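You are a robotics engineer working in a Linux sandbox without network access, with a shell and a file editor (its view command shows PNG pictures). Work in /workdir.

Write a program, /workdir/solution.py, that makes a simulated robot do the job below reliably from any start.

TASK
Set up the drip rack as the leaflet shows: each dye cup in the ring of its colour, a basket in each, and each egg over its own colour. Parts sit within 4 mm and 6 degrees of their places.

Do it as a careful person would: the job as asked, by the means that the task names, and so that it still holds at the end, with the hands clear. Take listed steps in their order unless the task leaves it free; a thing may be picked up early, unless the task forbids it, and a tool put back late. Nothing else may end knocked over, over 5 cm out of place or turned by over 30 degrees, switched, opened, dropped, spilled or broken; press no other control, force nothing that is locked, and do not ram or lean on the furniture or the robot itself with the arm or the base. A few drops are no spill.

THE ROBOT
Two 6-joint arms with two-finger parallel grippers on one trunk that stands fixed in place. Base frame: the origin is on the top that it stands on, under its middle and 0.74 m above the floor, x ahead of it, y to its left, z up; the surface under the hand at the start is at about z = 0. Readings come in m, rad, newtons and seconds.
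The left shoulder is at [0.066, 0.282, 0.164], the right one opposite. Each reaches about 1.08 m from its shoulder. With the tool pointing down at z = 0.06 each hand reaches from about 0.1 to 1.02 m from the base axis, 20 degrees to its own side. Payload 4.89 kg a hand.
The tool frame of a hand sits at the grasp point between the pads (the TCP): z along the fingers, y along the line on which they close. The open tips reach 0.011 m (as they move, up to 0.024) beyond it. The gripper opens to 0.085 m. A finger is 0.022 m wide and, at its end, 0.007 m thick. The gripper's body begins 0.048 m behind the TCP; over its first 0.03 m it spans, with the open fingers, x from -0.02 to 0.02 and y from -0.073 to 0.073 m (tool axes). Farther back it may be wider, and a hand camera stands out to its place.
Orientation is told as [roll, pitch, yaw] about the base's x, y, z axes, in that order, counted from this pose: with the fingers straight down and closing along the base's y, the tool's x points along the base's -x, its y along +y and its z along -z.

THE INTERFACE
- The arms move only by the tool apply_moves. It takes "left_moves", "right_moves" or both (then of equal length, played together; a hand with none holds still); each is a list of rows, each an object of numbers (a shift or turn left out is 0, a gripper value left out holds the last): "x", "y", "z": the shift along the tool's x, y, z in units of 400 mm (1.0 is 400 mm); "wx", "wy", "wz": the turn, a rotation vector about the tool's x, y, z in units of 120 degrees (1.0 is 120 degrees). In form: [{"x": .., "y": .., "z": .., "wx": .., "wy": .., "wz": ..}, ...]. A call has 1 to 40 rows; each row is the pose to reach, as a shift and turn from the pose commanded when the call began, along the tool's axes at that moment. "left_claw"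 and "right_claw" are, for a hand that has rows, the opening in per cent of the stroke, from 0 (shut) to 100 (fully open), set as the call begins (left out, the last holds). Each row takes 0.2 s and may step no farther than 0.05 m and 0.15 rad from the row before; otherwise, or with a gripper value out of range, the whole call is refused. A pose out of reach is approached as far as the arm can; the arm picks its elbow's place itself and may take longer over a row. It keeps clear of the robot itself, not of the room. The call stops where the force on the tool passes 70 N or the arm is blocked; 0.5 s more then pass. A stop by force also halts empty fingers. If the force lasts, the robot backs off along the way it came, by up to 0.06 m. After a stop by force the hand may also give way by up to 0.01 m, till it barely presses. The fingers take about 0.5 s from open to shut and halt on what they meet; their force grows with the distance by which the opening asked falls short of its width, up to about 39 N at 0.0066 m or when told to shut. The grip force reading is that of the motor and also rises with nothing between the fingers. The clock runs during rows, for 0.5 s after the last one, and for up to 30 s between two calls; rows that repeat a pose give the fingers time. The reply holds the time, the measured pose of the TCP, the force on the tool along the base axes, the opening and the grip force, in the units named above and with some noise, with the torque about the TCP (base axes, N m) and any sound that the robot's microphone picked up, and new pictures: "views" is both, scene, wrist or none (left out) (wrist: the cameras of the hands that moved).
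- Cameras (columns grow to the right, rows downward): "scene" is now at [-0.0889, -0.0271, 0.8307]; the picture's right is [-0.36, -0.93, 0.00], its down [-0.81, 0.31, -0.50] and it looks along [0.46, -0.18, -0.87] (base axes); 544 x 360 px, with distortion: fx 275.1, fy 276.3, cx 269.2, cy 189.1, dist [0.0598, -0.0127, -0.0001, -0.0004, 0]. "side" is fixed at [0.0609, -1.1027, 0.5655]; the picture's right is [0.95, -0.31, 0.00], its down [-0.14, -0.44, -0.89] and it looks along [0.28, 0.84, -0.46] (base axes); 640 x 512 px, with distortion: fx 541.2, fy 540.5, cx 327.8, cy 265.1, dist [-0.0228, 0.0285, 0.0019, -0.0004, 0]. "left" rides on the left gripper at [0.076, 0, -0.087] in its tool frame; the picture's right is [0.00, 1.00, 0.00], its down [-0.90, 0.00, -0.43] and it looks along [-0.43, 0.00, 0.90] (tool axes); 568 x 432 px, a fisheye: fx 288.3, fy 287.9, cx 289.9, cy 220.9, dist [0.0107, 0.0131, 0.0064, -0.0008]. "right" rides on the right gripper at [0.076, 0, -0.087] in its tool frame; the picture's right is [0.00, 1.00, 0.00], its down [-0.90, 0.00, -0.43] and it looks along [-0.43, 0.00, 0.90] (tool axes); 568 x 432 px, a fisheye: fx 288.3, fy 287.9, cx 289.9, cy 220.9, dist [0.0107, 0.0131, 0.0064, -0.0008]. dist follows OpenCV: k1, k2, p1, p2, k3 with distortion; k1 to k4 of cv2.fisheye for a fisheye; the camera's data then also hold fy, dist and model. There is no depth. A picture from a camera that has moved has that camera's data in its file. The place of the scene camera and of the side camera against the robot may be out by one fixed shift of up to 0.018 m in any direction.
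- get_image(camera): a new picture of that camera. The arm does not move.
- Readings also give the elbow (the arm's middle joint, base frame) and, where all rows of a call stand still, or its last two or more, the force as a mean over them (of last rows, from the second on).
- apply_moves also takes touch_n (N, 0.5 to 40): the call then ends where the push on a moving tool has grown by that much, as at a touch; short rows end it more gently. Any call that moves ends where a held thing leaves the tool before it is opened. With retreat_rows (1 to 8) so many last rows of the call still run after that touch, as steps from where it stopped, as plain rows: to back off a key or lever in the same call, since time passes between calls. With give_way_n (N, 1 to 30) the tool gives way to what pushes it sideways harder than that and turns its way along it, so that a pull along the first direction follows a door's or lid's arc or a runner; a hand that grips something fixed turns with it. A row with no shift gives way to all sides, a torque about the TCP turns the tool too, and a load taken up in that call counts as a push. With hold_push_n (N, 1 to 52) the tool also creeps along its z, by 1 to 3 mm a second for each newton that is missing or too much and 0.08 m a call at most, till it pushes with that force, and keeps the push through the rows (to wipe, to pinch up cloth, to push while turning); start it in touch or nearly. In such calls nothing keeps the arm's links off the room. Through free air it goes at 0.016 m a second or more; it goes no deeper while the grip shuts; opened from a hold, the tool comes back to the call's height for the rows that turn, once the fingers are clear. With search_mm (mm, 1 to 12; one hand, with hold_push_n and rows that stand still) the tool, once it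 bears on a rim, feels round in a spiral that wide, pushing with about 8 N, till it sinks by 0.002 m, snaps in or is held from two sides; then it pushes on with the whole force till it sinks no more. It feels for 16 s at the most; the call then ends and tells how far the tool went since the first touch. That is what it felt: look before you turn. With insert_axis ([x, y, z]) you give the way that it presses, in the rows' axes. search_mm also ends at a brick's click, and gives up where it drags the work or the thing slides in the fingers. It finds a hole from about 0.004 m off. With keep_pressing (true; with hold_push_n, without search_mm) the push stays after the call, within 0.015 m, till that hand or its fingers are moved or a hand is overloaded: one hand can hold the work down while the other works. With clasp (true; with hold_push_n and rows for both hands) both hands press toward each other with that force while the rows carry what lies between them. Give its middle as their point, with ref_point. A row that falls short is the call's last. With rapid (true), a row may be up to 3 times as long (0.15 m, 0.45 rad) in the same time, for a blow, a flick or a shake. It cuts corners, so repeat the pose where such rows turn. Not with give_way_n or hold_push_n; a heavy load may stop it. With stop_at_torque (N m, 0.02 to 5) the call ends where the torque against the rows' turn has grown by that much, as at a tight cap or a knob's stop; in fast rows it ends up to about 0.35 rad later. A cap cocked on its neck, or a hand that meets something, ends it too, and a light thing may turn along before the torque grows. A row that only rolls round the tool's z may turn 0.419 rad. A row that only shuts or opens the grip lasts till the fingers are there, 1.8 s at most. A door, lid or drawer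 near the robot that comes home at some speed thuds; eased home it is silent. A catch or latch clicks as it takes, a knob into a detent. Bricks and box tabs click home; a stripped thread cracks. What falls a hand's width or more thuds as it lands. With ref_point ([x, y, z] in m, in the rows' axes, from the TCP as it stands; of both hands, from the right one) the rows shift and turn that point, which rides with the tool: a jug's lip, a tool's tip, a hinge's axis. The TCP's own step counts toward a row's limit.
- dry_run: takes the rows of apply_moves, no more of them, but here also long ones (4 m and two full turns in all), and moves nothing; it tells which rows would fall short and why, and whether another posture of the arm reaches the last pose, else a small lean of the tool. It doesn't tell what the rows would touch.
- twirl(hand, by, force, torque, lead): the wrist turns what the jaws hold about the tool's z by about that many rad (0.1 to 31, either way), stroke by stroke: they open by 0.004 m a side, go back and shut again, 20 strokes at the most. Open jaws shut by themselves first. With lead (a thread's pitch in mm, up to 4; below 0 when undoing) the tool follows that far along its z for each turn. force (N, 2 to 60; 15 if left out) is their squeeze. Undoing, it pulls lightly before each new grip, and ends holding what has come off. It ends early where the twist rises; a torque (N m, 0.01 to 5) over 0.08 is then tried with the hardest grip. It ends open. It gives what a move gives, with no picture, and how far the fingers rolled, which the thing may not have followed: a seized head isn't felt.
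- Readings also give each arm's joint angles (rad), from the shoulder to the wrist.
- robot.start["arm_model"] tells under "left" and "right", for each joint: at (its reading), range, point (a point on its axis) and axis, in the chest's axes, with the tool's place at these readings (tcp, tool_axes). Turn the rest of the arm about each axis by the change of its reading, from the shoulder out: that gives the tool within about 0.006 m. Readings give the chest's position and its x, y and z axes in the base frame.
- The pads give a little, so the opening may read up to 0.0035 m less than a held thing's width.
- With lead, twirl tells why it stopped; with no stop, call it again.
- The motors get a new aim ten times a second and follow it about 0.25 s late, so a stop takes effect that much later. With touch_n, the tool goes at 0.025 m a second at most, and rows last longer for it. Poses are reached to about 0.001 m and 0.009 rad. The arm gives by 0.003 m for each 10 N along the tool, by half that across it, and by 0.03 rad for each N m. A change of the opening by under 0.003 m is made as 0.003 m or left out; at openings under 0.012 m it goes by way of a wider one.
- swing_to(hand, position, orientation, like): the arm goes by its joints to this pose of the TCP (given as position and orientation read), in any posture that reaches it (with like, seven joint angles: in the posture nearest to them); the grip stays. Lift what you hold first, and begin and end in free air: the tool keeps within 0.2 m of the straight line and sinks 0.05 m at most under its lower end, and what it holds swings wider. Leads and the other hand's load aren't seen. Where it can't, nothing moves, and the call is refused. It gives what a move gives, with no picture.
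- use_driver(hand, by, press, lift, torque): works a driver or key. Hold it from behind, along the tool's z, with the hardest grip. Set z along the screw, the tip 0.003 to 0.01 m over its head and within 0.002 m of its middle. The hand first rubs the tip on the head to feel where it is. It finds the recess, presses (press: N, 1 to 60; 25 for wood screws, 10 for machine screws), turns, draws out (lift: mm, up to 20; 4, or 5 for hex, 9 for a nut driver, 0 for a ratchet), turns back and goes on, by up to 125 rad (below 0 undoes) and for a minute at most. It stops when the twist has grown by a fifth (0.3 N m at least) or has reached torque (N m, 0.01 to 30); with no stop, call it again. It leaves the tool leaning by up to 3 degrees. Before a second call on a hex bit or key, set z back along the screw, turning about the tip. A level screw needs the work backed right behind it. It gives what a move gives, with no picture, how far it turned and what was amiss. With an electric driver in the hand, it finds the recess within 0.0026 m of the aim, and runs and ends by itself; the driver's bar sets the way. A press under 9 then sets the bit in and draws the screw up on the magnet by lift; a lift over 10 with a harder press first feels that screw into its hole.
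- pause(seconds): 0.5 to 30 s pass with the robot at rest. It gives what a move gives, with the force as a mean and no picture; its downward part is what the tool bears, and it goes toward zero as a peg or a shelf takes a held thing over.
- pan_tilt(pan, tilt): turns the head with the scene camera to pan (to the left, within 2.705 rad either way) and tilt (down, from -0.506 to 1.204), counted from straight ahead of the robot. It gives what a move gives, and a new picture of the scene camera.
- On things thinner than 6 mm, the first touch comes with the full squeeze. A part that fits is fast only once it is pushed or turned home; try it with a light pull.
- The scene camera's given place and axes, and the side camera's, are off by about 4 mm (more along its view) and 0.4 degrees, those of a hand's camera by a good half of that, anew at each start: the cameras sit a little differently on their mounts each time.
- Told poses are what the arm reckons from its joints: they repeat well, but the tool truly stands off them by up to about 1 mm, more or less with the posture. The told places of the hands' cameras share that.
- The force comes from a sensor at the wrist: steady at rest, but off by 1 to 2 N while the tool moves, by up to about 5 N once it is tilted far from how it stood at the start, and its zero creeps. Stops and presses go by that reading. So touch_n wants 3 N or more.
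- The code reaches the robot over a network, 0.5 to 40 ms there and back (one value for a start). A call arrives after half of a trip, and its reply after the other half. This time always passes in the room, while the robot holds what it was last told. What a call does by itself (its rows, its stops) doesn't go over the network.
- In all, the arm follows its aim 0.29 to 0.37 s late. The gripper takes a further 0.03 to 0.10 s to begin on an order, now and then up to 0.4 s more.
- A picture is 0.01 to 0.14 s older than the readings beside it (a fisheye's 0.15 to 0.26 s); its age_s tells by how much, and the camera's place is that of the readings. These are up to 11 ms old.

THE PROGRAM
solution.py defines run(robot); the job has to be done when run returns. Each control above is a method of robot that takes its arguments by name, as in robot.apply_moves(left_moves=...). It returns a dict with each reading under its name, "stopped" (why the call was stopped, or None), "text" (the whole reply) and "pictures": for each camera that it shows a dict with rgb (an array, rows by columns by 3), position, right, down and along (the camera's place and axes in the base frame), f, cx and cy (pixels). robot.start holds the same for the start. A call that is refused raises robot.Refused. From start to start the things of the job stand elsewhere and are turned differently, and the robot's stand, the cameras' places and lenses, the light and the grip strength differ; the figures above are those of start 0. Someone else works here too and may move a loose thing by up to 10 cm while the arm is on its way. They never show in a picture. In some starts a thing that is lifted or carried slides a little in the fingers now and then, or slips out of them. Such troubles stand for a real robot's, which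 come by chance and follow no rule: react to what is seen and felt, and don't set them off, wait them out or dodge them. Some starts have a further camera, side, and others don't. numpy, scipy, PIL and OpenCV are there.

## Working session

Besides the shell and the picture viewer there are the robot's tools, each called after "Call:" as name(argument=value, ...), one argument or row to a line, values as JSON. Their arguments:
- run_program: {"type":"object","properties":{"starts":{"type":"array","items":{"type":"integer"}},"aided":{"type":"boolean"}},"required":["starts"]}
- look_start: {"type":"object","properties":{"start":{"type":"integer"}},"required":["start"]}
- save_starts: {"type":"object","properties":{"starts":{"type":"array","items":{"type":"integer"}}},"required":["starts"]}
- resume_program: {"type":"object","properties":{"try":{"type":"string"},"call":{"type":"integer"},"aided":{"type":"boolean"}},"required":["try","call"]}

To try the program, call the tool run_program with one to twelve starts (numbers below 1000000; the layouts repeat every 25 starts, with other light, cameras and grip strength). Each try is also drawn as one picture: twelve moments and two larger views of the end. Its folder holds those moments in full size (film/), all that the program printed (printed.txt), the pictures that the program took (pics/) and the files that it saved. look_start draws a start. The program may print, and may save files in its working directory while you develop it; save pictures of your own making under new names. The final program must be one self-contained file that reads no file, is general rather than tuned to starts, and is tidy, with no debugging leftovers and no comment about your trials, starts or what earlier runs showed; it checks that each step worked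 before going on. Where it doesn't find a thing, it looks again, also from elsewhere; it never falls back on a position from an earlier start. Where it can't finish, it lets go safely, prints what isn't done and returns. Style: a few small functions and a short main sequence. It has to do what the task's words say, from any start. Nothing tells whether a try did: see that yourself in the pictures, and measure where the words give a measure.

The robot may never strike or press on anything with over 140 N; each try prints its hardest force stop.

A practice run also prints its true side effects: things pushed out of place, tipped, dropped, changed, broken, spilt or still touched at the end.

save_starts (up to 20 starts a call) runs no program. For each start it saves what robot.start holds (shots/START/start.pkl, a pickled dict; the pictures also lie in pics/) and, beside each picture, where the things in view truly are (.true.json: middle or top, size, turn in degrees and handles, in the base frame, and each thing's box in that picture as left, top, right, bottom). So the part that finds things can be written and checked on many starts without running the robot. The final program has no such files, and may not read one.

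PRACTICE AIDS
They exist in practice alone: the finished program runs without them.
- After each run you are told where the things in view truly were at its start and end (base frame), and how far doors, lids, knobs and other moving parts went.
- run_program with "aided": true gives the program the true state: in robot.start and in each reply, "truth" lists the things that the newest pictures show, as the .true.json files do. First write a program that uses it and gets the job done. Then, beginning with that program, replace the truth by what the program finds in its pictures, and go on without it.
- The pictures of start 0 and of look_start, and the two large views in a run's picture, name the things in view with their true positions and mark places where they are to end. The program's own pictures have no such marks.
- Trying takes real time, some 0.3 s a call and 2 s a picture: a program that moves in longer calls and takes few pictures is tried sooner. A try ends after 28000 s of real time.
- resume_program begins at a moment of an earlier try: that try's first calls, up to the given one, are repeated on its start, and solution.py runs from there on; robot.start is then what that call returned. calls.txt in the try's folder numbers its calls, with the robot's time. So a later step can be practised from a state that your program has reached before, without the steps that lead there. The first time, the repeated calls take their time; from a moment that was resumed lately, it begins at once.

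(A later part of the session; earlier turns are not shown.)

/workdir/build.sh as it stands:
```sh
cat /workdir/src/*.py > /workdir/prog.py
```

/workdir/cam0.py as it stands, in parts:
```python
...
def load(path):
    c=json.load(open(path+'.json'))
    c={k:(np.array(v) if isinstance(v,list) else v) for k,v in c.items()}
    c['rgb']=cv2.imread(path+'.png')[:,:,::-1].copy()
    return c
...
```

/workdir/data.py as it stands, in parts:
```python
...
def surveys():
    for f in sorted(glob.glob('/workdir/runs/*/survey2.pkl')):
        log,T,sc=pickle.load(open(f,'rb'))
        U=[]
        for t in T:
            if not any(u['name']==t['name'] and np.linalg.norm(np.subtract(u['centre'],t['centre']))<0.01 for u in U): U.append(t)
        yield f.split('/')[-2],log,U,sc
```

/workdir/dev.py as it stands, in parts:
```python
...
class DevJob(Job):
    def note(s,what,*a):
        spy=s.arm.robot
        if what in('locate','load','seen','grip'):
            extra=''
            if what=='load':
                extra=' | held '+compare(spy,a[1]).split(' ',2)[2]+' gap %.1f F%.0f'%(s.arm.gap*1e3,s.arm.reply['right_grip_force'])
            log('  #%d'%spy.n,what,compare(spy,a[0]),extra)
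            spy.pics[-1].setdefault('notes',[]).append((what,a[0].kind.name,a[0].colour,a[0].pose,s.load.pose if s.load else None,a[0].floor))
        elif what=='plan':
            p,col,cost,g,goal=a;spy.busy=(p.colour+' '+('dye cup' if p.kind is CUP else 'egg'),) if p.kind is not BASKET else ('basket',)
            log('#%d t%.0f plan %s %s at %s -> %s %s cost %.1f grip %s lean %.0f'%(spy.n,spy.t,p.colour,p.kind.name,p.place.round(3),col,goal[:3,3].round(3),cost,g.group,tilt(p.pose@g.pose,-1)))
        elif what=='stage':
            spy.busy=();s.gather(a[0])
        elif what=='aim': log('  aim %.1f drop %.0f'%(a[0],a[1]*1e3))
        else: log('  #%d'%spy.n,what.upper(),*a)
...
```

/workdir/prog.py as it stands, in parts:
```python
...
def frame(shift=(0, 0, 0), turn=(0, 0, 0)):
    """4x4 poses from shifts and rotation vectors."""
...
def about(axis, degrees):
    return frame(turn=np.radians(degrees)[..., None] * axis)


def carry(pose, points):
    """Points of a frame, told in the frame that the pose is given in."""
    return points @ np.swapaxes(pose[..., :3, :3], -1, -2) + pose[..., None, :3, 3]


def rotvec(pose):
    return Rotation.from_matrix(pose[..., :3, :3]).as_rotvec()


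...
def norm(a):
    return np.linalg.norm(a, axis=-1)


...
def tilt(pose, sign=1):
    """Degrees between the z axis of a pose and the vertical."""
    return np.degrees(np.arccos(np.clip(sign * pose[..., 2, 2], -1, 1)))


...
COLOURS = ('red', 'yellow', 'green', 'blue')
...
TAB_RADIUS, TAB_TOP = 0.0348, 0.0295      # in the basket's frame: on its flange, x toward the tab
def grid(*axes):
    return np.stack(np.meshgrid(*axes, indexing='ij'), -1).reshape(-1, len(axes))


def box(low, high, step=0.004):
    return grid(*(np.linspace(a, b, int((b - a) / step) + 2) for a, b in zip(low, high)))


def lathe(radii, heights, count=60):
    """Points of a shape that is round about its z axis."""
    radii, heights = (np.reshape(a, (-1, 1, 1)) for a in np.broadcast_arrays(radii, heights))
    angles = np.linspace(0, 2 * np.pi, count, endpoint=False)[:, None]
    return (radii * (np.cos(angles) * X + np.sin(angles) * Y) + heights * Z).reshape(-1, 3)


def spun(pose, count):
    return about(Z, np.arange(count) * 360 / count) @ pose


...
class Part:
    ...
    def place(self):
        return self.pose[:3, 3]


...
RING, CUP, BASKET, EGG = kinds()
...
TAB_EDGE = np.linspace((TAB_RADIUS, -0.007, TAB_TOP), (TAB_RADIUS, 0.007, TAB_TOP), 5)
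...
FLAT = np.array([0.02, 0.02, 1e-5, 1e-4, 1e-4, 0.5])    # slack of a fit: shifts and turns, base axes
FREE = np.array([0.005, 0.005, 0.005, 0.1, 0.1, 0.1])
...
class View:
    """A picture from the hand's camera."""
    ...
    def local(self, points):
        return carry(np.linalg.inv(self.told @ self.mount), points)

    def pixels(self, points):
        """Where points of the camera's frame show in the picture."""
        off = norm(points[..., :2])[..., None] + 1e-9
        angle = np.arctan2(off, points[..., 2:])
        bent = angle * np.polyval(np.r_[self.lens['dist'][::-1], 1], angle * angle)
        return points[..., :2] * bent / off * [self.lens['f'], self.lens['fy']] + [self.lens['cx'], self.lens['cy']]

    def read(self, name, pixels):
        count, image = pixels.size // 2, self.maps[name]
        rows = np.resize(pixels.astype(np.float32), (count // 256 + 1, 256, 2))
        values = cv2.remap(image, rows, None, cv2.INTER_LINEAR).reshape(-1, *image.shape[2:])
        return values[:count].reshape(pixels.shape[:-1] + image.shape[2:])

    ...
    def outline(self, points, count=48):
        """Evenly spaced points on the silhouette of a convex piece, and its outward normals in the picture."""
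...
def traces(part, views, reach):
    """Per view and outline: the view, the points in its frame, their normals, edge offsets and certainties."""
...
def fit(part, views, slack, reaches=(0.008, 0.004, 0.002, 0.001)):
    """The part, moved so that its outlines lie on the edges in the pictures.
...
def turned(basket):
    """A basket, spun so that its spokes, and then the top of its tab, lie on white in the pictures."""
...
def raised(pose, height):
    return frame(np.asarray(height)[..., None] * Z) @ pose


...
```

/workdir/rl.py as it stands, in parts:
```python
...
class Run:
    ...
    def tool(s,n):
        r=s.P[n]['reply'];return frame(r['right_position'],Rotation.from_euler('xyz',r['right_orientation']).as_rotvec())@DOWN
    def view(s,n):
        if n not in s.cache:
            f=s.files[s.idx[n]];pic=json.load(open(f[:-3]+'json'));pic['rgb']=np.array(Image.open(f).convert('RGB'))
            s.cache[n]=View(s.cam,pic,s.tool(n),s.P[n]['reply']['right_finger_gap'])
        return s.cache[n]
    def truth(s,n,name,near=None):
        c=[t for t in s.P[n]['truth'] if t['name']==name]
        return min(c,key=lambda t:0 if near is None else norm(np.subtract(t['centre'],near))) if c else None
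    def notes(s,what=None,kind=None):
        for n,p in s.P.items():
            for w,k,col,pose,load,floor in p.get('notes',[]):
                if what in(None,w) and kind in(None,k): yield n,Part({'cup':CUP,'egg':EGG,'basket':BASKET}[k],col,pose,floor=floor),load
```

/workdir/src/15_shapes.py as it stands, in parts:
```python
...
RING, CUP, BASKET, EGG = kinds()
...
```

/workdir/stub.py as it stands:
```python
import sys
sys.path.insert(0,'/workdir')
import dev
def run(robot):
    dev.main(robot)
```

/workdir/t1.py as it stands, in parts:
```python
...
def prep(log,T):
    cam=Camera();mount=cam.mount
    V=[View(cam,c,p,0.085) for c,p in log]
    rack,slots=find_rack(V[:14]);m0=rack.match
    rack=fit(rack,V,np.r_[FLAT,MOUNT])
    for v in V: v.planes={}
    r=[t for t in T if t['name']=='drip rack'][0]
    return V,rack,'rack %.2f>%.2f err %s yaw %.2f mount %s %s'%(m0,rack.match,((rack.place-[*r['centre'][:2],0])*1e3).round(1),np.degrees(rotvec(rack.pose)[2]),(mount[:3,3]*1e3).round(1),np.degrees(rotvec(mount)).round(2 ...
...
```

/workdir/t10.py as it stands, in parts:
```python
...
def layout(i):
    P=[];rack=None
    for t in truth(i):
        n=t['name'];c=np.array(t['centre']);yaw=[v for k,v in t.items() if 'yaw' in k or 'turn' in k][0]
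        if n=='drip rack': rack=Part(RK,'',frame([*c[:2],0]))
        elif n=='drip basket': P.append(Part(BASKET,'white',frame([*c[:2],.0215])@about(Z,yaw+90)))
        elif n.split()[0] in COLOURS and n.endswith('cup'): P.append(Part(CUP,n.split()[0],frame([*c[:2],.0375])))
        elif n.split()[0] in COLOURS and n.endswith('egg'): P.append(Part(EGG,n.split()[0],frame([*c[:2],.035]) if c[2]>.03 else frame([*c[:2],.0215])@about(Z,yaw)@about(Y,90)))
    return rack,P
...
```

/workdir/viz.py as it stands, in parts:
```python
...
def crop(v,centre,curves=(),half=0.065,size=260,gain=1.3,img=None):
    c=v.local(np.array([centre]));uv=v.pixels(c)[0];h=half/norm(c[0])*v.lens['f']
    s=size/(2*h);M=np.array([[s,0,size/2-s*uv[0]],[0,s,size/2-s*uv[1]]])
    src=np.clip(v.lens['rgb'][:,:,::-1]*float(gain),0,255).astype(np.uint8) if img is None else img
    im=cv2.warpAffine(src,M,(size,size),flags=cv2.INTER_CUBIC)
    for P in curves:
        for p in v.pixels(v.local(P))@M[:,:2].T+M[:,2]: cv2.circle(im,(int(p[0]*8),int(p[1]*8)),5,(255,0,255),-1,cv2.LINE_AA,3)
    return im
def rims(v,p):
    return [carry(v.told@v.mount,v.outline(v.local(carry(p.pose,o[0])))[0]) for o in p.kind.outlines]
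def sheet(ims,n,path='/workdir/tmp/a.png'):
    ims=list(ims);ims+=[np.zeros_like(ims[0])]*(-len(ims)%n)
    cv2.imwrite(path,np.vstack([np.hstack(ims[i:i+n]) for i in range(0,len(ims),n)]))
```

```bash
cd /workdir && cat > solution.py <<'E'
import sys
sys.path.insert(0,'/workdir')
from prog import *
def run(robot):
    print([l for l in robot.start['text'].split('\n') if 'right' in l and ('hand' in l or 'position' in l or 'orient' in l or 'angles' in l)])
E
cat > t15.py <<'E'
from rl import *
import re
# egg outcomes: held tilt, drop, lean, offset to the basket, final tilt
for i in (3,4,5,6,7,8):
    r=Run('011_start%d'%i);ns=list(r.P)
    for n,p,_ in r.notes('locate','egg'):
        if p.floor>0:
            b=ns[ns.index(n)-1];e0=r.truth(b,p.colour+' egg');e1=r.truth(n,p.colour+' egg');bk=r.truth(b,'drip basket',p.place);bk1=r.truth(n,'drip basket',p.place)
            T=r.tool(b);d=np.subtract(e0['centre'],bk['centre'])*1e3;out=T[:3,1]
            print(i,p.colour,'held',e0['tilt'],'after',e1['tilt'],'drop %.0f'%(e0['centre'][2]*1e3-150.5),'lean %.0f'%tilt(T,-1),'off',d[:2].round(),'along close %.1f'%(d[:2]@out[:2]),'basket moved',(np.subtract(bk1['centre'],bk['centre'])*1e3).round(),bk1['tilt'],'gap %.1f'%(r.P[b]['reply']['right_finger_gap']*1e3))
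E
python3 t15.py
```

```text
3 red held 2 after 4 drop 8 lean 47 off [-1.  0.] along close -0.0 basket moved [0. 1. 0.] 0 gap 42.3
3 blue held 2 after 6 drop 8 lean 58 off [0. 0.] along close 0.0 basket moved [ 0. -1.  0.] 0 gap 42.3
3 yellow held 2 after 1 drop 6 lean 46 off [0. 1.] along close -1.0 basket moved [0. 0. 0.] 0 gap 41.5
4 red held 1 after 0 drop 8 lean 16 off [-1.  1.] along close 0.7 basket moved [-1.  1.  0.] 0 gap 41.9
4 yellow held 2 after 3 drop 8 lean 47 off [ 0. -1.] along close 0.9 basket moved [0. 0. 0.] 0 gap 42.4
4 green held 3 after 5 drop 10 lean 47 off [0. 0.] along close 0.0 basket moved [0. 0. 0.] 0 gap 41.6
5 red held 1 after 2 drop 8 lean 2 off [0. 0.] along close 0.0 basket moved [1. 0. 0.] 0 gap 42.4
5 yellow held 2 after 2 drop 8 lean 62 off [1. 3.] along close -3.2 basket moved [ 1.  0. -4.] 0 gap 42.4
5 green held 0 after 2 drop 10 lean 45 off [-1. -1.] along close -1.4 basket moved [-1.  0.  0.] 0 gap 42.4
5 blue held 1 after 3 drop 10 lean 61 off [-2.  1.] along close 0.7 basket moved [-1. -1.  0.] 0 gap 42.4
6 blue held 1 after 1 drop 8 lean 46 off [1. 1.] along close -1.4 basket moved [0. 0. 0.] 0 gap 41.5
6 yellow held 3 after 2 drop 8 lean 62 off [1. 0.] along close -0.7 basket moved [0. 0. 0.] 0 gap 42.3
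6 red held 2 after 3 drop 10 lean 47 off [0. 2.] along close -1.9 basket moved [1. 0. 0.] 0 gap 41.5
6 green held 3 after 5 drop 2 lean 48 off [ 0. -1.] along close 1.0 basket moved [ 0. -1.  0.] 0 gap 41.5
7 blue held 1 after 5 drop 8 lean 59 off [0. 0.] along close 0.0 basket moved [0. 0. 0.] 0 gap 42.5
7 red held 1 after 4 drop 8 lean 1 off [1. 0.] along close -0.5 basket moved [0. 0. 0.] 0 gap 42.5
7 yellow held 2 after 8 drop 8 lean 47 off [-2.  0.] along close 0.5 basket moved [0. 0. 0.] 0 gap 41.7
8 green held 0 after 3 drop 8 lean 45 off [0. 0.] along close 0.0 basket moved [ 1. -1.  0.] 0 gap 42.2
8 yellow held 1 after 2 drop 6 lean 1 off [0. 1.] along close 1.0 basket moved [0. 0. 0.] 0 gap 41.9
8 red held 4 after 21 drop 8 lean 49 off [0. 0.] along close 0.0 basket moved [0. 0. 0.] 0 gap 41.6
8 blue held 1 after 5 drop 8 lean 45 off [-1.  0.] along close 0.5 basket moved [0. 0. 0.] 0 gap 41.6
```

Call:
resume_program(
  try="011_start4",
  call=303,
)

```text
start 4: the program ran to its end; ended at 633 s after 0 calls; force stops 0; side effects: none; picture: runs/013_start4/film.png
truly, at the start (base frame, m): red dye cup middle [0.104, 0.026, 0.038], turned 94.0 degrees; drip basket middle [0.304, -0.523, 0.026], turned 17.0 degrees; red egg middle [0.288, -0.331, 0.035], turned -88.0 degrees; yellow dye cup middle [0.325, 0.004, 0.038], turned 174.0 degrees; drip basket middle [0.14, -0.61, 0.026], turned 154.0 degrees; yellow egg middle [0.166, -0.279, 0.021], turned 100.0 degrees; green dye cup middle [0.149, -0.13, 0.038], turned 125.0 degrees; drip basket middle [0.28, -0.641, 0.026], turned -73.0 degrees; green egg middle [0.29, -0.098, 0.021], turned -153.0 degrees; blue dye cup middle [0.548, 0.077, 0.038], turned 27.0 degrees; drip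 basket middle [0.587, -0.611, 0.026], turned -9.0 degrees; blue egg middle [0.183, -0.377, 0.021], turned 155.0 degrees; clear cover middle [0.412, 0.18, 0.054], turned -90.0 degrees; green pen holder middle [0.34, -0.855, 0.042], turned -90.0 degrees; leaflet middle [0.586, -1.02, 0.133], turned -90.0 degrees; thumb nut middle [0.272, -0.86, 0.008], turned -90.0 degrees
truly, at the end (base frame, m): red dye cup middle [0.417, -0.172, 0.056], turned -133.0 degrees; drip basket middle [0.415, -0.26, 0.1], turned -92.0 degrees; red egg middle [0.417, -0.173, 0.1], turned 168.0 degrees; yellow dye cup middle [0.416, -0.261, 0.056], turned -161.0 degrees; drip basket middle [0.416, -0.349, 0.1], turned -91.0 degrees; yellow egg middle [0.415, -0.26, 0.1], turned 150.0 degrees; green dye cup middle [0.418, -0.349, 0.056], turned 144.0 degrees; drip basket middle [0.417, -0.173, 0.1], turned -94.0 degrees; green egg middle [0.416, -0.349, 0.1], turned 146.0 degrees; blue dye cup middle [0.416, -0.438, 0.056], turned -117.0 degrees; drip basket middle [0.417, -0.438, 0.1], turned -90.0 degrees; blue egg middle [0.183, -0.377, 0.021], turned 155.0 degrees; egg holder middle [0.288, -0.297, 0.007], turned -88.0 degrees; drip rack middle [0.417, -0.305, 0.025], turned -90.0 degrees; leaflet middle [0.591, -0.261, 0.133], turned -90.0 degrees
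['right_position: [0.1864, -0.3744, 0.0795]', 'right_orientation: [-0.003, 0.789, 1.143]', 'right_joint angles: [0.304, -0.295, 0.0, 2.608, 1.723, 2.129, -0.667]', "right hand out of reach, approached as far as the arm can: row 1 (row 1: the arm would meet the robot's body; short by 0.005 m and 0.0 rad)"]
```

```bash
cd /workdir && cp stub.py solution.py && cat > t16.py <<'E'
from rl import *;from viz import *
def eggs():
    for i in (3,4,5,6,8):
        r=Run('011_start%d'%i)
        for col in COLOURS:
            ns=[n for n,p in r.P.items() if p.get('tag')==('egg',col)]
            if ns:
                sh=[n for n,p in r.P.items() if p.get('tag') in(('egg','shared'),('egg','extra'))]
                seat=r.L['rack']@frame(r.L['slots'][col]+EGG.seat*Z)
                yield i,r,Part(EGG,col,seat,floor=EGG.sunk),[r.view(n) for n in ns],[r.view(n) for n in sh],r.truth(ns[-1],col+' egg')
if __name__=='__main__':
    ims=[]
    for i,r,p,V,S,t in eggs():
        if i==5 or (i,p.colour)==(3,'blue'):
            f=fit(p,V,FREE)
            for v in V:
                tr=list(traces(f,[v],0.001))[0];im=crop(v,f.place,[carry(v.told@v.mount,tr[1])],half=.045,size=240)
                ims.append(im)
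    sheet(ims,4)
E
python3 t16.py
```

```text
(no output)
```

View /workdir/tmp/a.png

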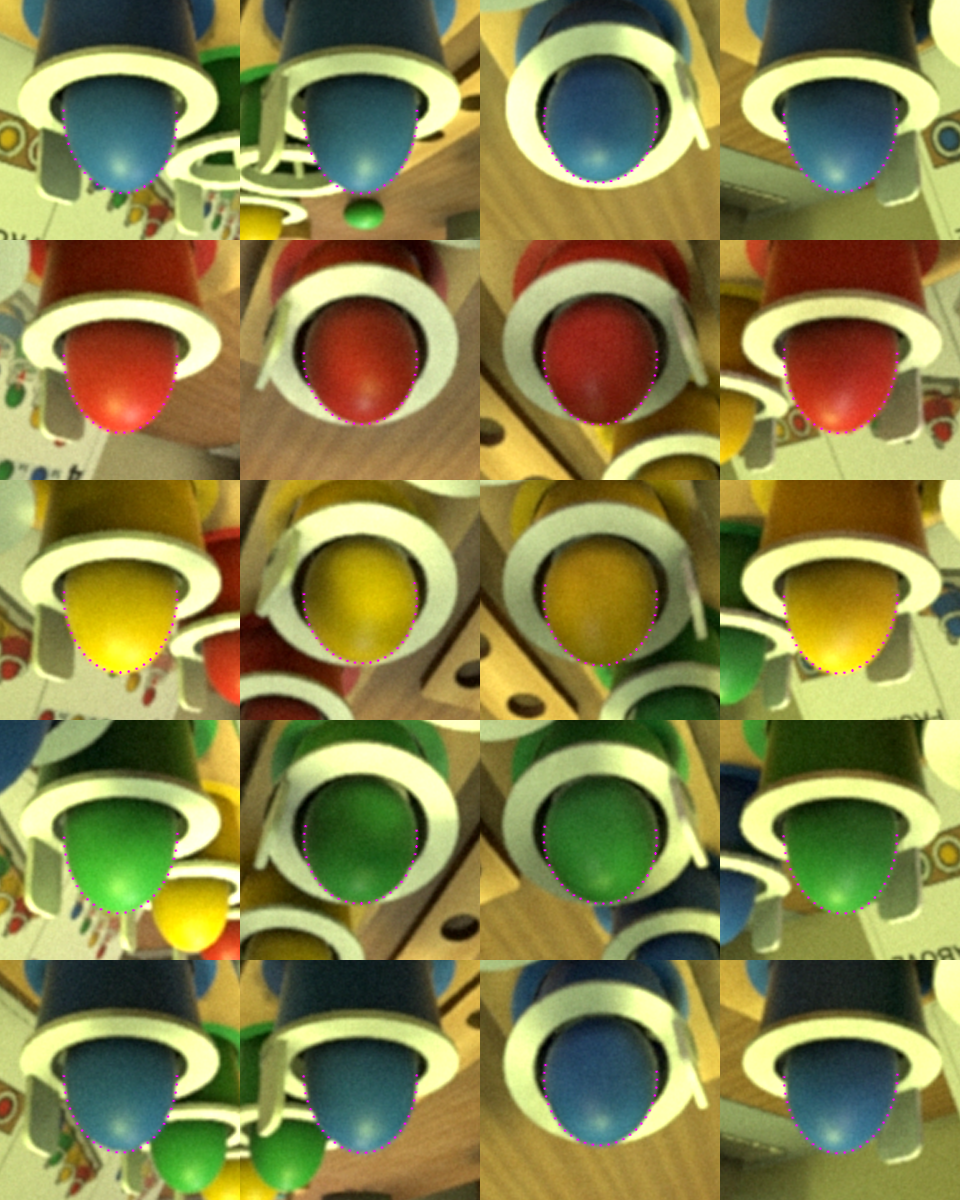

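```bash
cd /workdir && cat > t17.py <<'E'
from t16 import *
import copy
D=list(eggs());T=np.array([d[5]['tilt'] for d in D])
def show(name,est): 
    est=np.array(est);print('%-22s rms %.2f '%(name,np.sqrt(np.mean((est-T)**2))),' '.join('%.1f'%e for e in est))
print(' '*32,' '.join('%3d'%t for t in T))
show('base',[tilt(fit(p,V,FREE).pose) for i,r,p,V,S,t in D])
W=FREE*[1,1,1,3,3,3]
show('twice',[tilt(fit(fit(p,V,W),V,W,(0.002,0.001,0.001)).pose) for i,r,p,V,S,t in D])
def aligned(p,V):
    b=Part(BASKET,'white',raised(p.pose,BASKET.seat-EGG.seat),floor=BASKET.sunk);b=fit(b,V,np.array([.003,.003,.002,1e-4,1e-4,1e-4]));out=[]
    for v in V:
        s=fit(b,[v],np.array([.002,.002,.0005,1e-4,1e-4,1e-4]),(0.002,0.001));w=copy.copy(v);w.told=frame(b.place-s.place)@v.told;out.append(w)
    return b,out
A=[aligned(p,V) for i,r,p,V,S,t in D]
print('shifts',np.round([np.abs([(w.told-v.told)[:3,3] for w,v in zip(a[1],d[3])]).max()*1e3 for a,d in zip(A,D)],1))
show('aligned',[tilt(fit(fit(d[2],a[1],W),a[1],W,(0.002,0.001)).pose) for a,d in zip(A,D)])
for dd in (0.004,0.008,0.012):
  K=replace(EGG,outlines=[(EGG.outlines[0][0]+dd*Z,1)])
  for sl in (1e-5,1e-4):
    S=np.array([sl,sl,.002,.3,.3,1e-3])
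    for nm,use in (('al',1),('raw',0)):
      show('pivot %.0f %.2f %s'%(dd*1e3,sl*1e3,nm),[tilt(fit(Part(K,d[2].colour,frame(a[0].place+(0.0045-dd)*Z),floor=a[0].place[2]+0.002),a[1] if use else d[3],S).pose) for a,d in zip(A,D)])
# shape residuals against height
H=[];R=[]
for a,d in zip(A,D):
    f=fit(d[2],d[3],W)
    for v,pts,nrm,off,sure in traces(f,d[3],0.001):
        loc=carry(np.linalg.inv(f.pose)@v.told@v.mount,pts);k=sure>.5;H+=list(loc[k,2]);R+=list((off*norm(pts)/v.lens['f'])[k])
H,R=np.array(H),np.array(R)
print([(round(h*1e3),round(np.median(R[(H>h)&(H<h+.004)])*1e3,2)) for h in np.arange(-.002,.028,.004)])
E
python3 t17.py
```

```text
                                   4   1   6   1   3   5   3   2   2   3   3   2   5   1  22   2   3   5
base                   rms 2.09  2.3 1.6 3.8 1.4 3.1 4.2 1.8 3.3 3.5 3.2 3.8 7.2 3.6 3.1 16.7 3.0 3.6 3.9
twice                  rms 2.46  3.4 1.6 5.5 2.1 4.4 5.9 3.1 4.0 4.9 2.1 4.4 10.1 6.0 4.6 21.9 4.4 4.7 5.9
shifts [0.4 0.6 0.5 0.2 0.2 0.1 0.4 0.2 0.3 0.3 0.8 0.4 0.7 0.7 0.9 0.5 0.3 0.1]
aligned                rms 2.52  2.4 2.6 6.4 1.5 4.5 5.1 3.4 3.0 4.8 2.7 4.9 11.1 4.7 0.3 19.2 1.6 4.4 5.4
pivot 4 0.01 al        rms 2.28  3.8 1.2 8.1 0.7 4.9 7.5 3.4 3.6 2.6 4.9 4.3 6.3 5.9 2.0 28.2 4.0 4.5 7.4
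pivot 4 0.01 raw       rms 2.63  3.5 1.8 8.9 0.7 4.7 7.5 3.1 4.1 2.5 4.7 3.6 6.6 7.8 0.2 29.3 4.9 4.4 7.4
pivot 4 0.10 al        rms 2.28  3.8 1.1 8.0 0.7 4.9 7.6 3.4 3.5 2.6 4.8 4.2 6.5 6.0 1.7 28.2 4.0 4.6 7.3
pivot 4 0.10 raw       rms 2.62  3.5 1.8 8.8 0.8 4.6 7.6 3.0 4.1 2.5 4.7 3.7 6.6 7.9 0.2 29.2 4.8 4.4 7.4
pivot 8 0.01 al        rms 0.71  2.9 0.9 6.0 0.5 3.5 5.6 2.5 2.5 1.9 3.7 3.1 4.0 5.1 1.7 22.0 3.0 3.4 5.5
pivot 8 0.01 raw       rms 1.03  2.7 1.2 6.5 0.6 3.5 5.6 2.4 2.8 1.8 3.5 2.8 4.9 7.1 0.5 21.9 3.3 3.1 5.6
pivot 8 0.10 al        rms 0.72  2.9 0.9 6.0 0.5 3.5 5.6 2.5 2.6 2.0 3.7 3.2 4.1 5.0 1.7 21.9 3.0 3.4 5.6
pivot 8 0.10 raw       rms 1.03  2.7 1.3 6.4 0.5 3.5 5.6 2.4 2.8 1.8 3.4 2.6 4.9 7.1 0.5 21.9 3.3 3.2 5.6
pivot 12 0.01 al       rms 1.37  2.4 0.9 4.7 0.3 2.8 4.3 2.0 2.0 1.5 2.9 2.5 3.0 4.4 1.4 17.0 2.6 2.6 4.5
pivot 12 0.01 raw      rms 1.37  2.1 1.1 5.1 0.5 2.8 4.2 2.1 2.1 1.4 2.7 2.5 3.8 6.0 0.6 17.3 2.3 2.4 4.5
pivot 12 0.10 al       rms 1.36  2.4 0.8 4.7 0.4 2.8 4.3 2.1 1.9 1.5 2.9 2.5 3.0 4.3 1.4 17.0 2.6 2.6 4.5
pivot 12 0.10 raw      rms 1.36  2.2 1.1 5.1 0.5 2.8 4.2 2.1 2.1 1.4 2.8 2.8 3.7 6.0 0.6 17.3 2.5 2.4 4.5
[(-2, np.float64(0.07)), (2, np.float64(-0.04)), (6, np.float64(-0.04)), (10, np.float64(-0.03)), (14, np.float64(0.1)), (18, np.float64(0.01)), (22, np.float64(0.05)), (26, np.float64(-0.04))]
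```

```bash
cd /workdir; cat > t18.py <<'E'
from rl import *;from t1 import prep,tr;from data import surveys
import os
def cases():
    out=[]
    def add(tag,p,t):
        p=fit(p,p.views,FLAT);p=turned(p)
        k=int(round(((t['yaw']+90-np.degrees(np.arctan2(p.pose[1,0],p.pose[0,0])))%360)/60))%6
        pose=p.pose@about(Z,60*k);data=[]
        for v in p.views:
            rgb=v.maps['rgb'];c=v.pixels(v.local(p.place[None]))[0].astype(int)
            w=View.__new__(View);w.lens={k:x for k,x in v.lens.items() if k!='rgb'};w.told=v.told;w.mount=v.mount.copy();w.maps={'rgb':rgb.astype(np.float16),'clear':v.maps['clear'].astype(np.uint8)};data.append(w)
        out.append((tag,k,pose,data))
    for i in (1,2,3,4,5,6,7,8):
        r=Run('011_start%d'%i);ns=list(r.P)[:18];V=[r.view(n) for n in ns];T={tuple(t['centre']):t for n in ns for t in r.P[n]['truth'] if t['name']=='drip basket'}
        for t in T.values(): add('table%d'%i,fit(Part(BASKET,'white',frame([*t['centre'][:2],.0215])),V,FLAT),t)
        ns=[n for n,p in r.P.items() if p.get('tag')==('basket','shared')]
        if ns:
            V=[r.view(n) for n in ns]
            for col in COLOURS:
                p=fit(Part(BASKET,'white',r.L['rack']@frame(r.L['slots'][col]+BASKET.seat*Z),floor=BASKET.sunk),V,FREE)
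                add('rack%d'%i,p,r.truth(ns[1],'drip basket',p.place))
    for name,log,T,sc in surveys():
        V,rack,msg=prep(log,T)
        for t in tr(T,BASKET,''): add(name[-3:],fit(Part(BASKET,'white',frame([*t['centre'][:2],.0215])),V,FLAT),t)
    return out
if not os.path.exists('tmp/tabs.pkl'): pickle.dump(cases(),open('tmp/tabs.pkl','wb'))
C=pickle.load(open('tmp/tabs.pkl','rb'));print(len(C),'old wrong',[c[0] for c in C if c[1]])
FACE=grid([TAB_RADIUS],np.linspace(-.006,.006,4),np.linspace(.01,.027,6))
TOP=grid([TAB_RADIUS],np.linspace(-.006,.006,4),np.linspace(.02,.028,4))
res={}
for tag,k,pose,V in C:
    poses=pose@spun(np.eye(4),6);S={}
    for v in V:
        rgb=v.maps['rgb'].astype(np.float32);L=np.log(rgb+4);v.maps={'tint':np.dstack([L[...,0]-L[...,1],L[...,2]-L[...,1]]),'clear':v.maps['clear'].astype(np.float32),'rgb':rgb}
        ref=np.median(v.read('tint',v.pixels(v.local(carry(pose,lathe(0.032,0))))),0)
        for nm,M in (('face',FACE),('top',TOP)):
            px=v.pixels(v.local(carry(poses,M)));d=norm(v.read('tint',px)-ref);ok=v.read('clear',px)>.9
            for lo,hi in((0,.5),(.15,.4),(.25,.4),(.1,.25)):
                s=((np.clip(d,lo,hi)-lo)/(hi-lo)*ok).mean(1);S[nm,lo,hi]=S.get((nm,lo,hi),0)+s/len(V)
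        v.maps=None
    for key,s in S.items(): res.setdefault(key,[]).append((s[1:].min()-s[0],tag))
for key,m in res.items(): print(key,'median %.2f'%np.median([a for a,b in m]),[('%.2f'%a,b) for a,b in sorted(m)[:6]])
E
time python3 t18.py
```

```text
104 old wrong ['rack3', 'rack3', 'rack4', 'rack4', 'rack5', 'rack5', 'rack6', 'rack6', 'rack7', 'rack7', 'rack8', 'rack8']
('face', 0, 0.5) median -0.03 [('-0.57', 'rack8'), ('-0.43', '661'), ('-0.28', '540'), ('-0.27', 'table8'), ('-0.27', '508'), ('-0.23', '661')]
('face', 0.15, 0.4) median 0.04 [('-0.75', 'rack8'), ('-0.54', '661'), ('-0.33', '594'), ('-0.29', '661'), ('-0.28', '540'), ('-0.26', '508')]
('face', 0.25, 0.4) median 0.06 [('-0.66', 'rack8'), ('-0.49', '661'), ('-0.23', '594'), ('-0.22', '688'), ('-0.21', '661'), ('-0.21', '540')]
('face', 0.1, 0.25) median -0.10 [('-0.88', 'rack8'), ('-0.63', '661'), ('-0.48', 'table8'), ('-0.47', '508'), ('-0.45', '594'), ('-0.42', '540')]
('top', 0, 0.5) median 0.09 [('-0.41', 'rack8'), ('-0.26', '661'), ('-0.16', 'table8'), ('-0.15', '508'), ('-0.11', '594'), ('-0.10', '540')]
('top', 0.15, 0.4) median 0.14 [('-0.53', 'rack8'), ('-0.30', '661'), ('-0.15', '508'), ('-0.15', '594'), ('-0.13', '661'), ('-0.11', 'table8')]
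('top', 0.25, 0.4) median 0.15 [('-0.45', 'rack8'), ('-0.25', '661'), ('-0.13', '594'), ('-0.08', '508'), ('-0.08', '540'), ('-0.08', '661')]
('top', 0.1, 0.25) median 0.11 [('-0.69', 'rack8'), ('-0.39', '661'), ('-0.27', 'table8'), ('-0.26', '508'), ('-0.25', '566'), ('-0.24', '594')]
real	1m17.861s
user	1m14.254s
sys	0m4.573s
```

```bash
cd /workdir && grep -E "basket" runs/011_start8/log.txt | grep -E "plan|grip|locate" | cut -c1-110 | sed 's/white basket//' | head -20; cat > t19.py <<'E'
from rl import *
C=pickle.load(open('tmp/tabs.pkl','rb'))
tab=box((TAB_RADIUS-.0015,-.01,0),(TAB_RADIUS+.0015,.01,TAB_TOP))
res={}
for tag,k,pose,V in C:
    poses=pose@spun(np.eye(4),6);S={}
    def add(key,s): S[key]=S.get(key,0)+np.array(s)/len(V)
    for v in V:
        rgb=v.maps['rgb'].astype(np.float32);L=np.log(rgb+4);v.maps={'log':L,'clear':v.maps['clear'].astype(np.float32),'white':2*np.minimum(L[...,0],L[...,2]+.3)}
        G=[]
        for P in poses:
            pts,nrm=v.outline(v.local(carry(P,tab)));z=carry(np.linalg.inv(P)@v.told@v.mount,pts)[:,2];px=v.pixels(pts)
            g=np.max([norm(v.read('log',px+(o+.8)*nrm)-v.read('log',px+(o-.8)*nrm)) for o in(-.5,0,.5)],0)*(v.read('clear',px)>.9)
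            G.append(g[z>.006])
        px=v.pixels(v.local(carry(poses,TAB_EDGE)));fl=np.median(v.read('white',v.pixels(v.local(carry(pose,lathe(0.032,0))))))
        w=np.clip(np.where(v.read('clear',px)>.9,v.read('white',px)-fl,0).mean(1)+.7,-1.5,0)
        add('old',w)
        for cap in (.15,.3,.6):
            e=np.array([np.minimum(g/cap,1).mean() for g in G]);add(('edge',cap),e);add(('both',cap),e+w/3)
        v.maps=None
    for key,s in S.items(): res.setdefault(key,[]).append((s[0]-s[1:].max(),tag))
for key,m in res.items(): print(key,'median %.2f'%np.median([a for a,b in m]),['%.2f %s'%(a,b) for a,b in sorted(m)[:7]])
E
time python3 t19.py
```

```text
#177 t368 plan  at [ 0.131 -0.822  0.022] -> green [ 0.417 -0.65   0.096] cost 1.1 grip (0.074, 0,
  #179 locate  m0.88 err [-0.6 -0.  -0.5] tilt 0.0/0 dyaw -1.6 
  #181 locate  m0.72 err [ 0.2 -0.5 -0.5] tilt 0.0/0 dyaw 4.2 
  #181 grip  m0.86 err [ 0.2 -0.5 -0.5] tilt 0.0/0 dyaw 0.2 
  #196 locate  m0.89 err [ 0.2 -1.1  0. ] tilt 0.0/0 dyaw -4.7 
#196 t407 plan  at [ 0.454 -0.912  0.022] -> yellow [ 0.417 -0.562  0.096] cost 1.1 grip (0.074, 0
  #199 locate  m0.87 err [-0.2 -1.  -0.5] tilt 0.0/0 dyaw -1.0 
  #201 locate  m0.74 err [-0.2 -1.  -0.5] tilt 0.0/0 dyaw -0.3 
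  #201 grip  m0.88 err [-0.2 -1.  -0.5] tilt 0.0/0 dyaw -0.3 
  #217 locate  m0.87 err [ 0.1 -0.8  0. ] tilt 0.0/0 dyaw -1.4 
#217 t451 plan  at [ 0.175 -0.631  0.022] -> blue [ 0.416 -0.738  0.096] cost 3.2 grip (0.074, 30,
  #219 locate  m0.88 err [-0.3 -0.4 -0.5] tilt 0.0/0 dyaw 2.1 
  #221 locate  m0.67 err [-0.2  0.3 -0.5] tilt 0.0/0 dyaw 2.0 
  #221 grip  m0.85 err [-0.2  0.3 -0.5] tilt 0.0/0 dyaw 1.0 
  #236 locate  m0.90 err [-0.6 -0.9  0. ] tilt 0.0/0 dyaw 2.6 
#236 t484 plan  at [ 0.555 -0.919  0.022] -> red [ 0.16  -0.813  0.022] cost 6.0 grip (0.074, -15,
  #238 locate  m0.92 err [ 0.5 -0.3 -0.5] tilt 0.0/0 dyaw 0.3 
  #240 locate  m0.70 err [ 1.  -0.1 -0.5] tilt 0.0/0 dyaw 1.9 
  #240 grip  m0.86 err [ 1.  -0.1 -0.5] tilt 0.0/0 dyaw -1.1 
  #255 locate  m0.87 err [-0.3  0.4 -0.5] tilt 0.0/0 dyaw -0.6 
old median 0.42 ['-0.49 rack8', '-0.47 rack7', '-0.41 rack4', '-0.28 rack5', '-0.26 rack6', '-0.24 rack7', '-0.22 rack4']
('edge', 0.15) median 0.18 ['-0.30 566', '-0.19 rack6', '-0.16 rack8', '-0.15 rack7', '-0.12 rack6', '-0.09 rack4', '-0.06 rack6']
('both', 0.15) median 0.35 ['-0.24 rack7', '-0.23 rack6', '-0.22 rack4', '-0.18 rack8', '-0.17 rack7', '-0.13 rack5', '-0.13 rack8']
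('edge', 0.3) median 0.23 ['-0.25 rack6', '-0.22 rack7', '-0.21 566', '-0.16 rack8', '-0.12 rack3', '-0.09 rack4', '-0.08 rack6']
('both', 0.3) median 0.38 ['-0.30 rack7', '-0.29 rack6', '-0.22 rack4', '-0.19 rack8', '-0.17 rack3', '-0.15 rack7', '-0.14 rack5']
('edge', 0.6) median 0.20 ['-0.21 rack6', '-0.21 rack7', '-0.18 rack8', '-0.16 rack6', '-0.15 566', '-0.15 rack5', '-0.14 rack3']
('both', 0.6) median 0.36 ['-0.28 rack7', '-0.26 rack6', '-0.22 rack4', '-0.18 rack8', '-0.16 rack3', '-0.15 rack5', '-0.15 rack4']
real	0m6.033s
user	0m5.269s
sys	0m0.878s
```

```bash
cd /workdir && cat > t20.py <<'E'
from rl import *;from viz import *
C=pickle.load(open('tmp/tabs.pkl','rb'));ims=[]
for tag,k,pose,V in [c for c in C if c[1]][1:8:3]:
    print(tag,k,len(V))
    for v in (V+V)[:4]:
        img=np.clip(v.maps['rgb'].astype(np.float32)[...,::-1],0,255).astype(np.uint8)
        ims.append(crop(v,pose[:3,3],[carry(pose@about(Z,60*j),TAB_EDGE[::2]) for j in range(6)],half=.07,size=240,img=img))
sheet(ims,4)
E
python3 t20.py
```

```text
rack3 2 4
rack5 4 4
rack6 1 4
```

View /workdir/tmp/a.png

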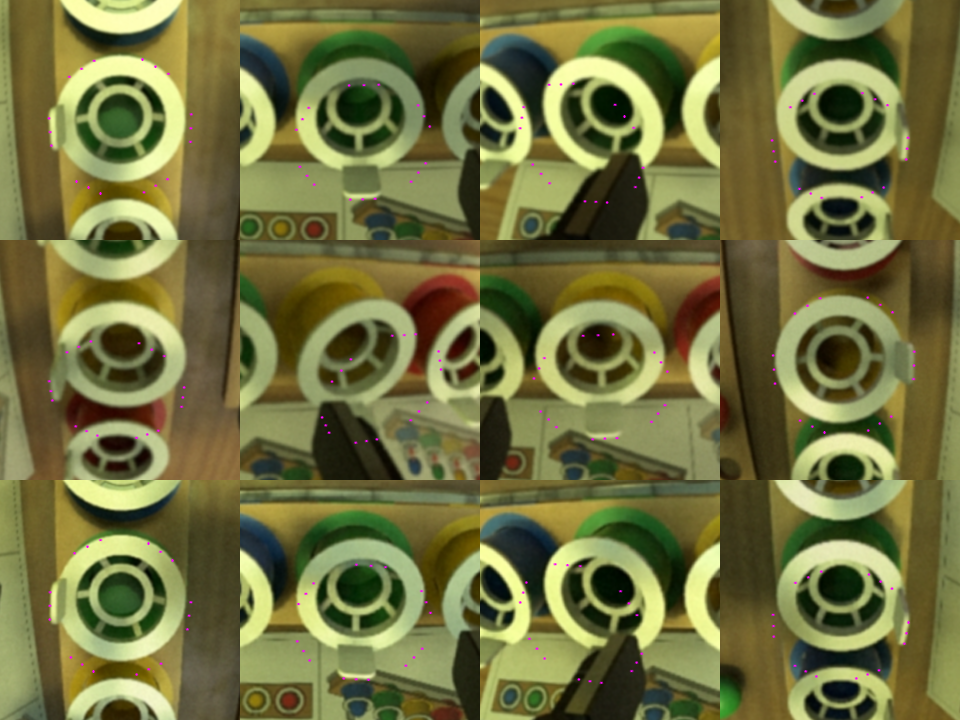

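```bash
cd /workdir && cat > t19.py <<'E'
from rl import *
C=pickle.load(open('tmp/tabs.pkl','rb'))
res={}
for tag,k,pose,V in C:
    poses=pose@spun(np.eye(4),6);S={}
    def add(key,s): S[key]=S.get(key,0)+np.array(s)/len(V)
    for v in V:
        rgb=v.maps['rgb'].astype(np.float32);L=np.log(rgb+4);v.maps={'log':L,'clear':v.maps['clear'].astype(np.float32),'white':2*np.minimum(L[...,0],L[...,2]+.3)}
        fl=np.median(v.read('white',v.pixels(v.local(carry(pose,lathe(0.032,0))))))
        for top in (.0285,.0275,.0265):
          for R in (.0348,.034):
            px=v.pixels(v.local(carry(poses,grid([R],np.linspace(-.006,.006,5),[top]))))
            d=np.where(v.read('clear',px)>.9,v.read('white',px)-fl,0).mean(1)
            w=np.clip(d+.7,-1.5,0);add(('old',top,R),w)
            G=[];tab=box((R-.0015,-.01,0),(R+.0015,.01,top+.001))
            for P in poses:
                pts,nrm=v.outline(v.local(carry(P,tab)));z=carry(np.linalg.inv(P)@v.told@v.mount,pts)[:,2];px=v.pixels(pts)
                g=np.max([norm(v.read('log',px+(o+.8)*nrm)-v.read('log',px+(o-.8)*nrm)) for o in(-.5,0,.5)],0)*(v.read('clear',px)>.9)
                G.append(g[z>.006])
            e=np.array([np.minimum(g/.3,1).mean() for g in G]);add(('edge',top,R),e);add(('both',top,R),e+w/2)
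        v.maps=None
    for key,s in S.items(): res.setdefault(key,[]).append((s[0]-s[1:].max(),tag))
for key,m in sorted(res.items()): print(key,'median %.2f'%np.median([a for a,b in m]),' '.join('%.2f:%s'%(a,b) for a,b in sorted(m)[:6]))
E
time python3 t19.py
```

```text
('both', 0.0265, 0.034) median 0.44 0.01:566 0.02:rack5 0.08:table5 0.12:688 0.17:rack5 0.19:rack3
('both', 0.0265, 0.0348) median 0.44 0.01:rack5 0.02:566 0.04:rack7 0.05:rack4 0.07:rack6 0.13:table5
('both', 0.0275, 0.034) median 0.46 -0.00:rack5 0.04:566 0.10:table5 0.15:rack6 0.15:688 0.15:rack5
('both', 0.0275, 0.0348) median 0.47 -0.08:rack7 -0.07:rack6 -0.06:rack4 -0.03:rack5 0.04:rack7 0.04:566
('both', 0.0285, 0.034) median 0.47 -0.02:rack5 0.04:rack6 0.05:rack7 0.07:566 0.07:rack3 0.08:rack4
('both', 0.0285, 0.0348) median 0.48 -0.25:rack7 -0.24:rack6 -0.17:rack4 -0.13:rack8 -0.12:rack5 -0.11:rack7
('edge', 0.0265, 0.034) median 0.21 -0.24:566 -0.01:688 -0.00:rack5 0.01:rack5 0.02:rack6 0.02:rack6
('edge', 0.0265, 0.0348) median 0.24 -0.22:566 -0.05:rack6 -0.04:rack7 -0.03:rack6 -0.01:rack5 -0.00:rack3
('edge', 0.0275, 0.034) median 0.20 -0.22:566 -0.01:rack5 -0.01:688 -0.00:rack5 0.01:rack6 0.01:rack6
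('edge', 0.0275, 0.0348) median 0.23 -0.21:566 -0.14:rack6 -0.11:rack7 -0.06:rack8 -0.05:rack6 -0.04:rack4
('edge', 0.0285, 0.034) median 0.20 -0.21:566 -0.06:rack6 -0.04:688 -0.02:rack3 -0.01:rack5 -0.01:rack5
('edge', 0.0285, 0.0348) median 0.23 -0.25:rack6 -0.22:rack7 -0.21:566 -0.16:rack8 -0.12:rack3 -0.09:rack4
('old', 0.0265, 0.034) median 0.45 -0.04:rack8 0.02:table5 0.02:rack5 0.06:566 0.13:rack8 0.13:table8
('old', 0.0265, 0.0348) median 0.39 -0.32:rack8 -0.08:table8 -0.04:rack5 -0.01:566 0.01:table5 0.02:508
('old', 0.0275, 0.034) median 0.49 0.00:rack5 0.05:table5 0.08:rack8 0.09:rack7 0.10:rack3 0.11:rack4
('old', 0.0275, 0.0348) median 0.44 -0.08:rack5 -0.04:rack4 -0.03:rack8 -0.02:rack7 0.04:table5 0.04:rack8
('old', 0.0285, 0.034) median 0.51 -0.02:rack5 0.04:rack4 0.04:rack8 0.05:rack7 0.05:table5 0.06:rack3
('old', 0.0285, 0.0348) median 0.46 -0.23:rack7 -0.17:rack4 -0.16:rack8 -0.15:rack5 -0.08:rack6 -0.07:rack7
real	0m14.265s
user	0m13.675s
sys	0m0.779s
```

```bash
cd /workdir && sed -i 's/^TAB_EDGE = .*/TAB_EDGE = grid([0.034], np.linspace(-0.006, 0.006, 5), [0.0275])/' src/15_shapes.py && sh build.sh && cat > t21.py <<'E'
from rl import *;from viz import *
np.set_printoptions(precision=1,suppress=True,linewidth=200)
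R={};ims=[]
for i in (3,4,5,6,7,8):
    r=Run('011_start%d'%i);last=-9;nom=None
    for n,p,load in r.notes('load'):
        ns=list(r.P);prev=r.P[ns[ns.index(n)-1]].get('notes',[('',)])[-1][0]
        if prev=='grip': nom=load
        T=r.tool(n);b=Part(p.kind,p.colour,T@nom);v=r.view(n);f=fit(b,[v],FREE)
        d=(np.linalg.inv(T)@f.pose)[:3,3]-nom[:3,3];w=np.degrees(T[:3,:3].T@rotvec(f.pose@np.linalg.inv(b.pose)))
        t=r.truth(n,{'cup':p.colour+' dye cup','egg':p.colour+' egg','basket':'drip basket'}[p.kind.name],b.place)
        R.setdefault(p.kind.name,[]).append([*d*1e3,*w,f.match*10,t['tilt']-tilt(b.pose),i,n])
        if p.kind is CUP and i in(4,6) and prev=='load' and len(ims)<8 and r.P[ns[ns.index(n)+1]].get('notes',[('',)])[0][0]=='load': ims.append(crop(v,b.place,rims(v,b),half=.07,size=250,gain=1.8))
for k,a in R.items():
    a=np.array(a);print(k,len(a),'median',np.median(a[:,:8],0),'sd',a[:,:8].std(0))
    dev=np.abs(a[:,:6]-np.median(a[:,:6],0))/[1,1,1,1.5,1.5,1.5]
    print(a[(dev.max(1)>3)|(abs(a[:,7])>2.5)][:14])
sheet(ims,4)
E
python3 t21.py
```

```text
cup 75 median [-0.3 -0.1  0.8 -0.1  0.4 -0.   6.4 -0.2] sd [1.2 0.9 1.6 1.1 1.4 0.3 1.5 0.4]
[[ -3.5   1.    2.7  -1.3  -1.9   0.    4.6  -0.4   3.   52. ]
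 [  0.7  -1.9   7.1   2.2   0.7   0.    9.1   1.7   3.   72. ]
 [  0.   -0.3   7.8   2.    0.6   0.3   6.9  -1.3   3.   75. ]
 [  0.2  -0.2   7.9   1.7   0.3  -0.1   6.4  -1.3   3.   77. ]
 [ -1.5  -0.1   2.4  -5.    0.8   0.8   3.5  -0.8   5.  114. ]
 [ -1.5  -1.4   1.3  -3.4   5.3   0.8   3.7  -0.4   5.  116. ]
 [ -2.5   3.2   2.9  -2.3  -2.8  -0.1   3.6  -0.1   6.   53. ]
 [ -3.7   0.6   3.    0.7   0.1   0.5   6.1  -0.1   7.   90. ]
 [ -3.7   1.4   2.4  -0.5   1.8   0.4   3.6   0.4   7.   94. ]]
basket 81 median [ 0.7  0.1 -0.9  0.2 -0.3 -0.   5.  -0.2] sd [1.6 0.8 1.1 0.7 1.3 0.2 1.2 0.7]
[[ -2.5   1.8   1.3   0.6  -0.6  -0.1   3.7  -2.    3.  201. ]
 [ -2.8  -2.    1.7  -1.3  -3.4   0.2   3.6  -0.2   4.  165. ]
 [ -2.9  -1.7   1.4   0.   -2.2   0.    4.7  -0.3   4.  167. ]
 [ -3.7  -0.8   2.   -0.4   0.   -0.2   4.4  -0.3   5.  199. ]
 [ -3.1   1.3   1.2   1.1   1.5  -0.3   4.4  -0.3   6.  286. ]
 [ -2.8   0.4  -0.1   0.    0.2  -0.1   3.9   0.1   8.  267. ]]
egg 96 median [ 0.2  0.1 -0.1 -0.1 -0.9 -0.2  8.7  0. ] sd [1.3 0.7 1.4 0.7 1.5 1.1 1.2 1. ]
[[  0.2   0.1  -0.2  -1.2  -1.5  -1.3   8.6   2.5   3.  307. ]
 [  4.9   0.8  -4.2  -0.6  -3.7  -0.7   5.2   0.2   4.  291. ]
 [  2.1  -0.1   2.2  -0.3   0.9  -0.7   6.8  -2.6   5.  351. ]
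 [  4.1   1.3  -4.2   0.3  -4.    0.4   5.    0.1   6.  394. ]
 [  0.3  -0.3   2.6  -0.3  -2.   -0.7   9.7   2.6   6.  435. ]
 [ -1.3   1.4   4.6  -0.4  -2.8  -0.5   7.4   6.    6.  493. ]
 [  3.7   1.3  -5.6  -0.3  -6.2  -0.4   4.2   0.1   6.  495. ]
 [ -0.1  -0.9  -0.5   3.3  -3.3   5.8   9.    0.    7.  353. ]]
```

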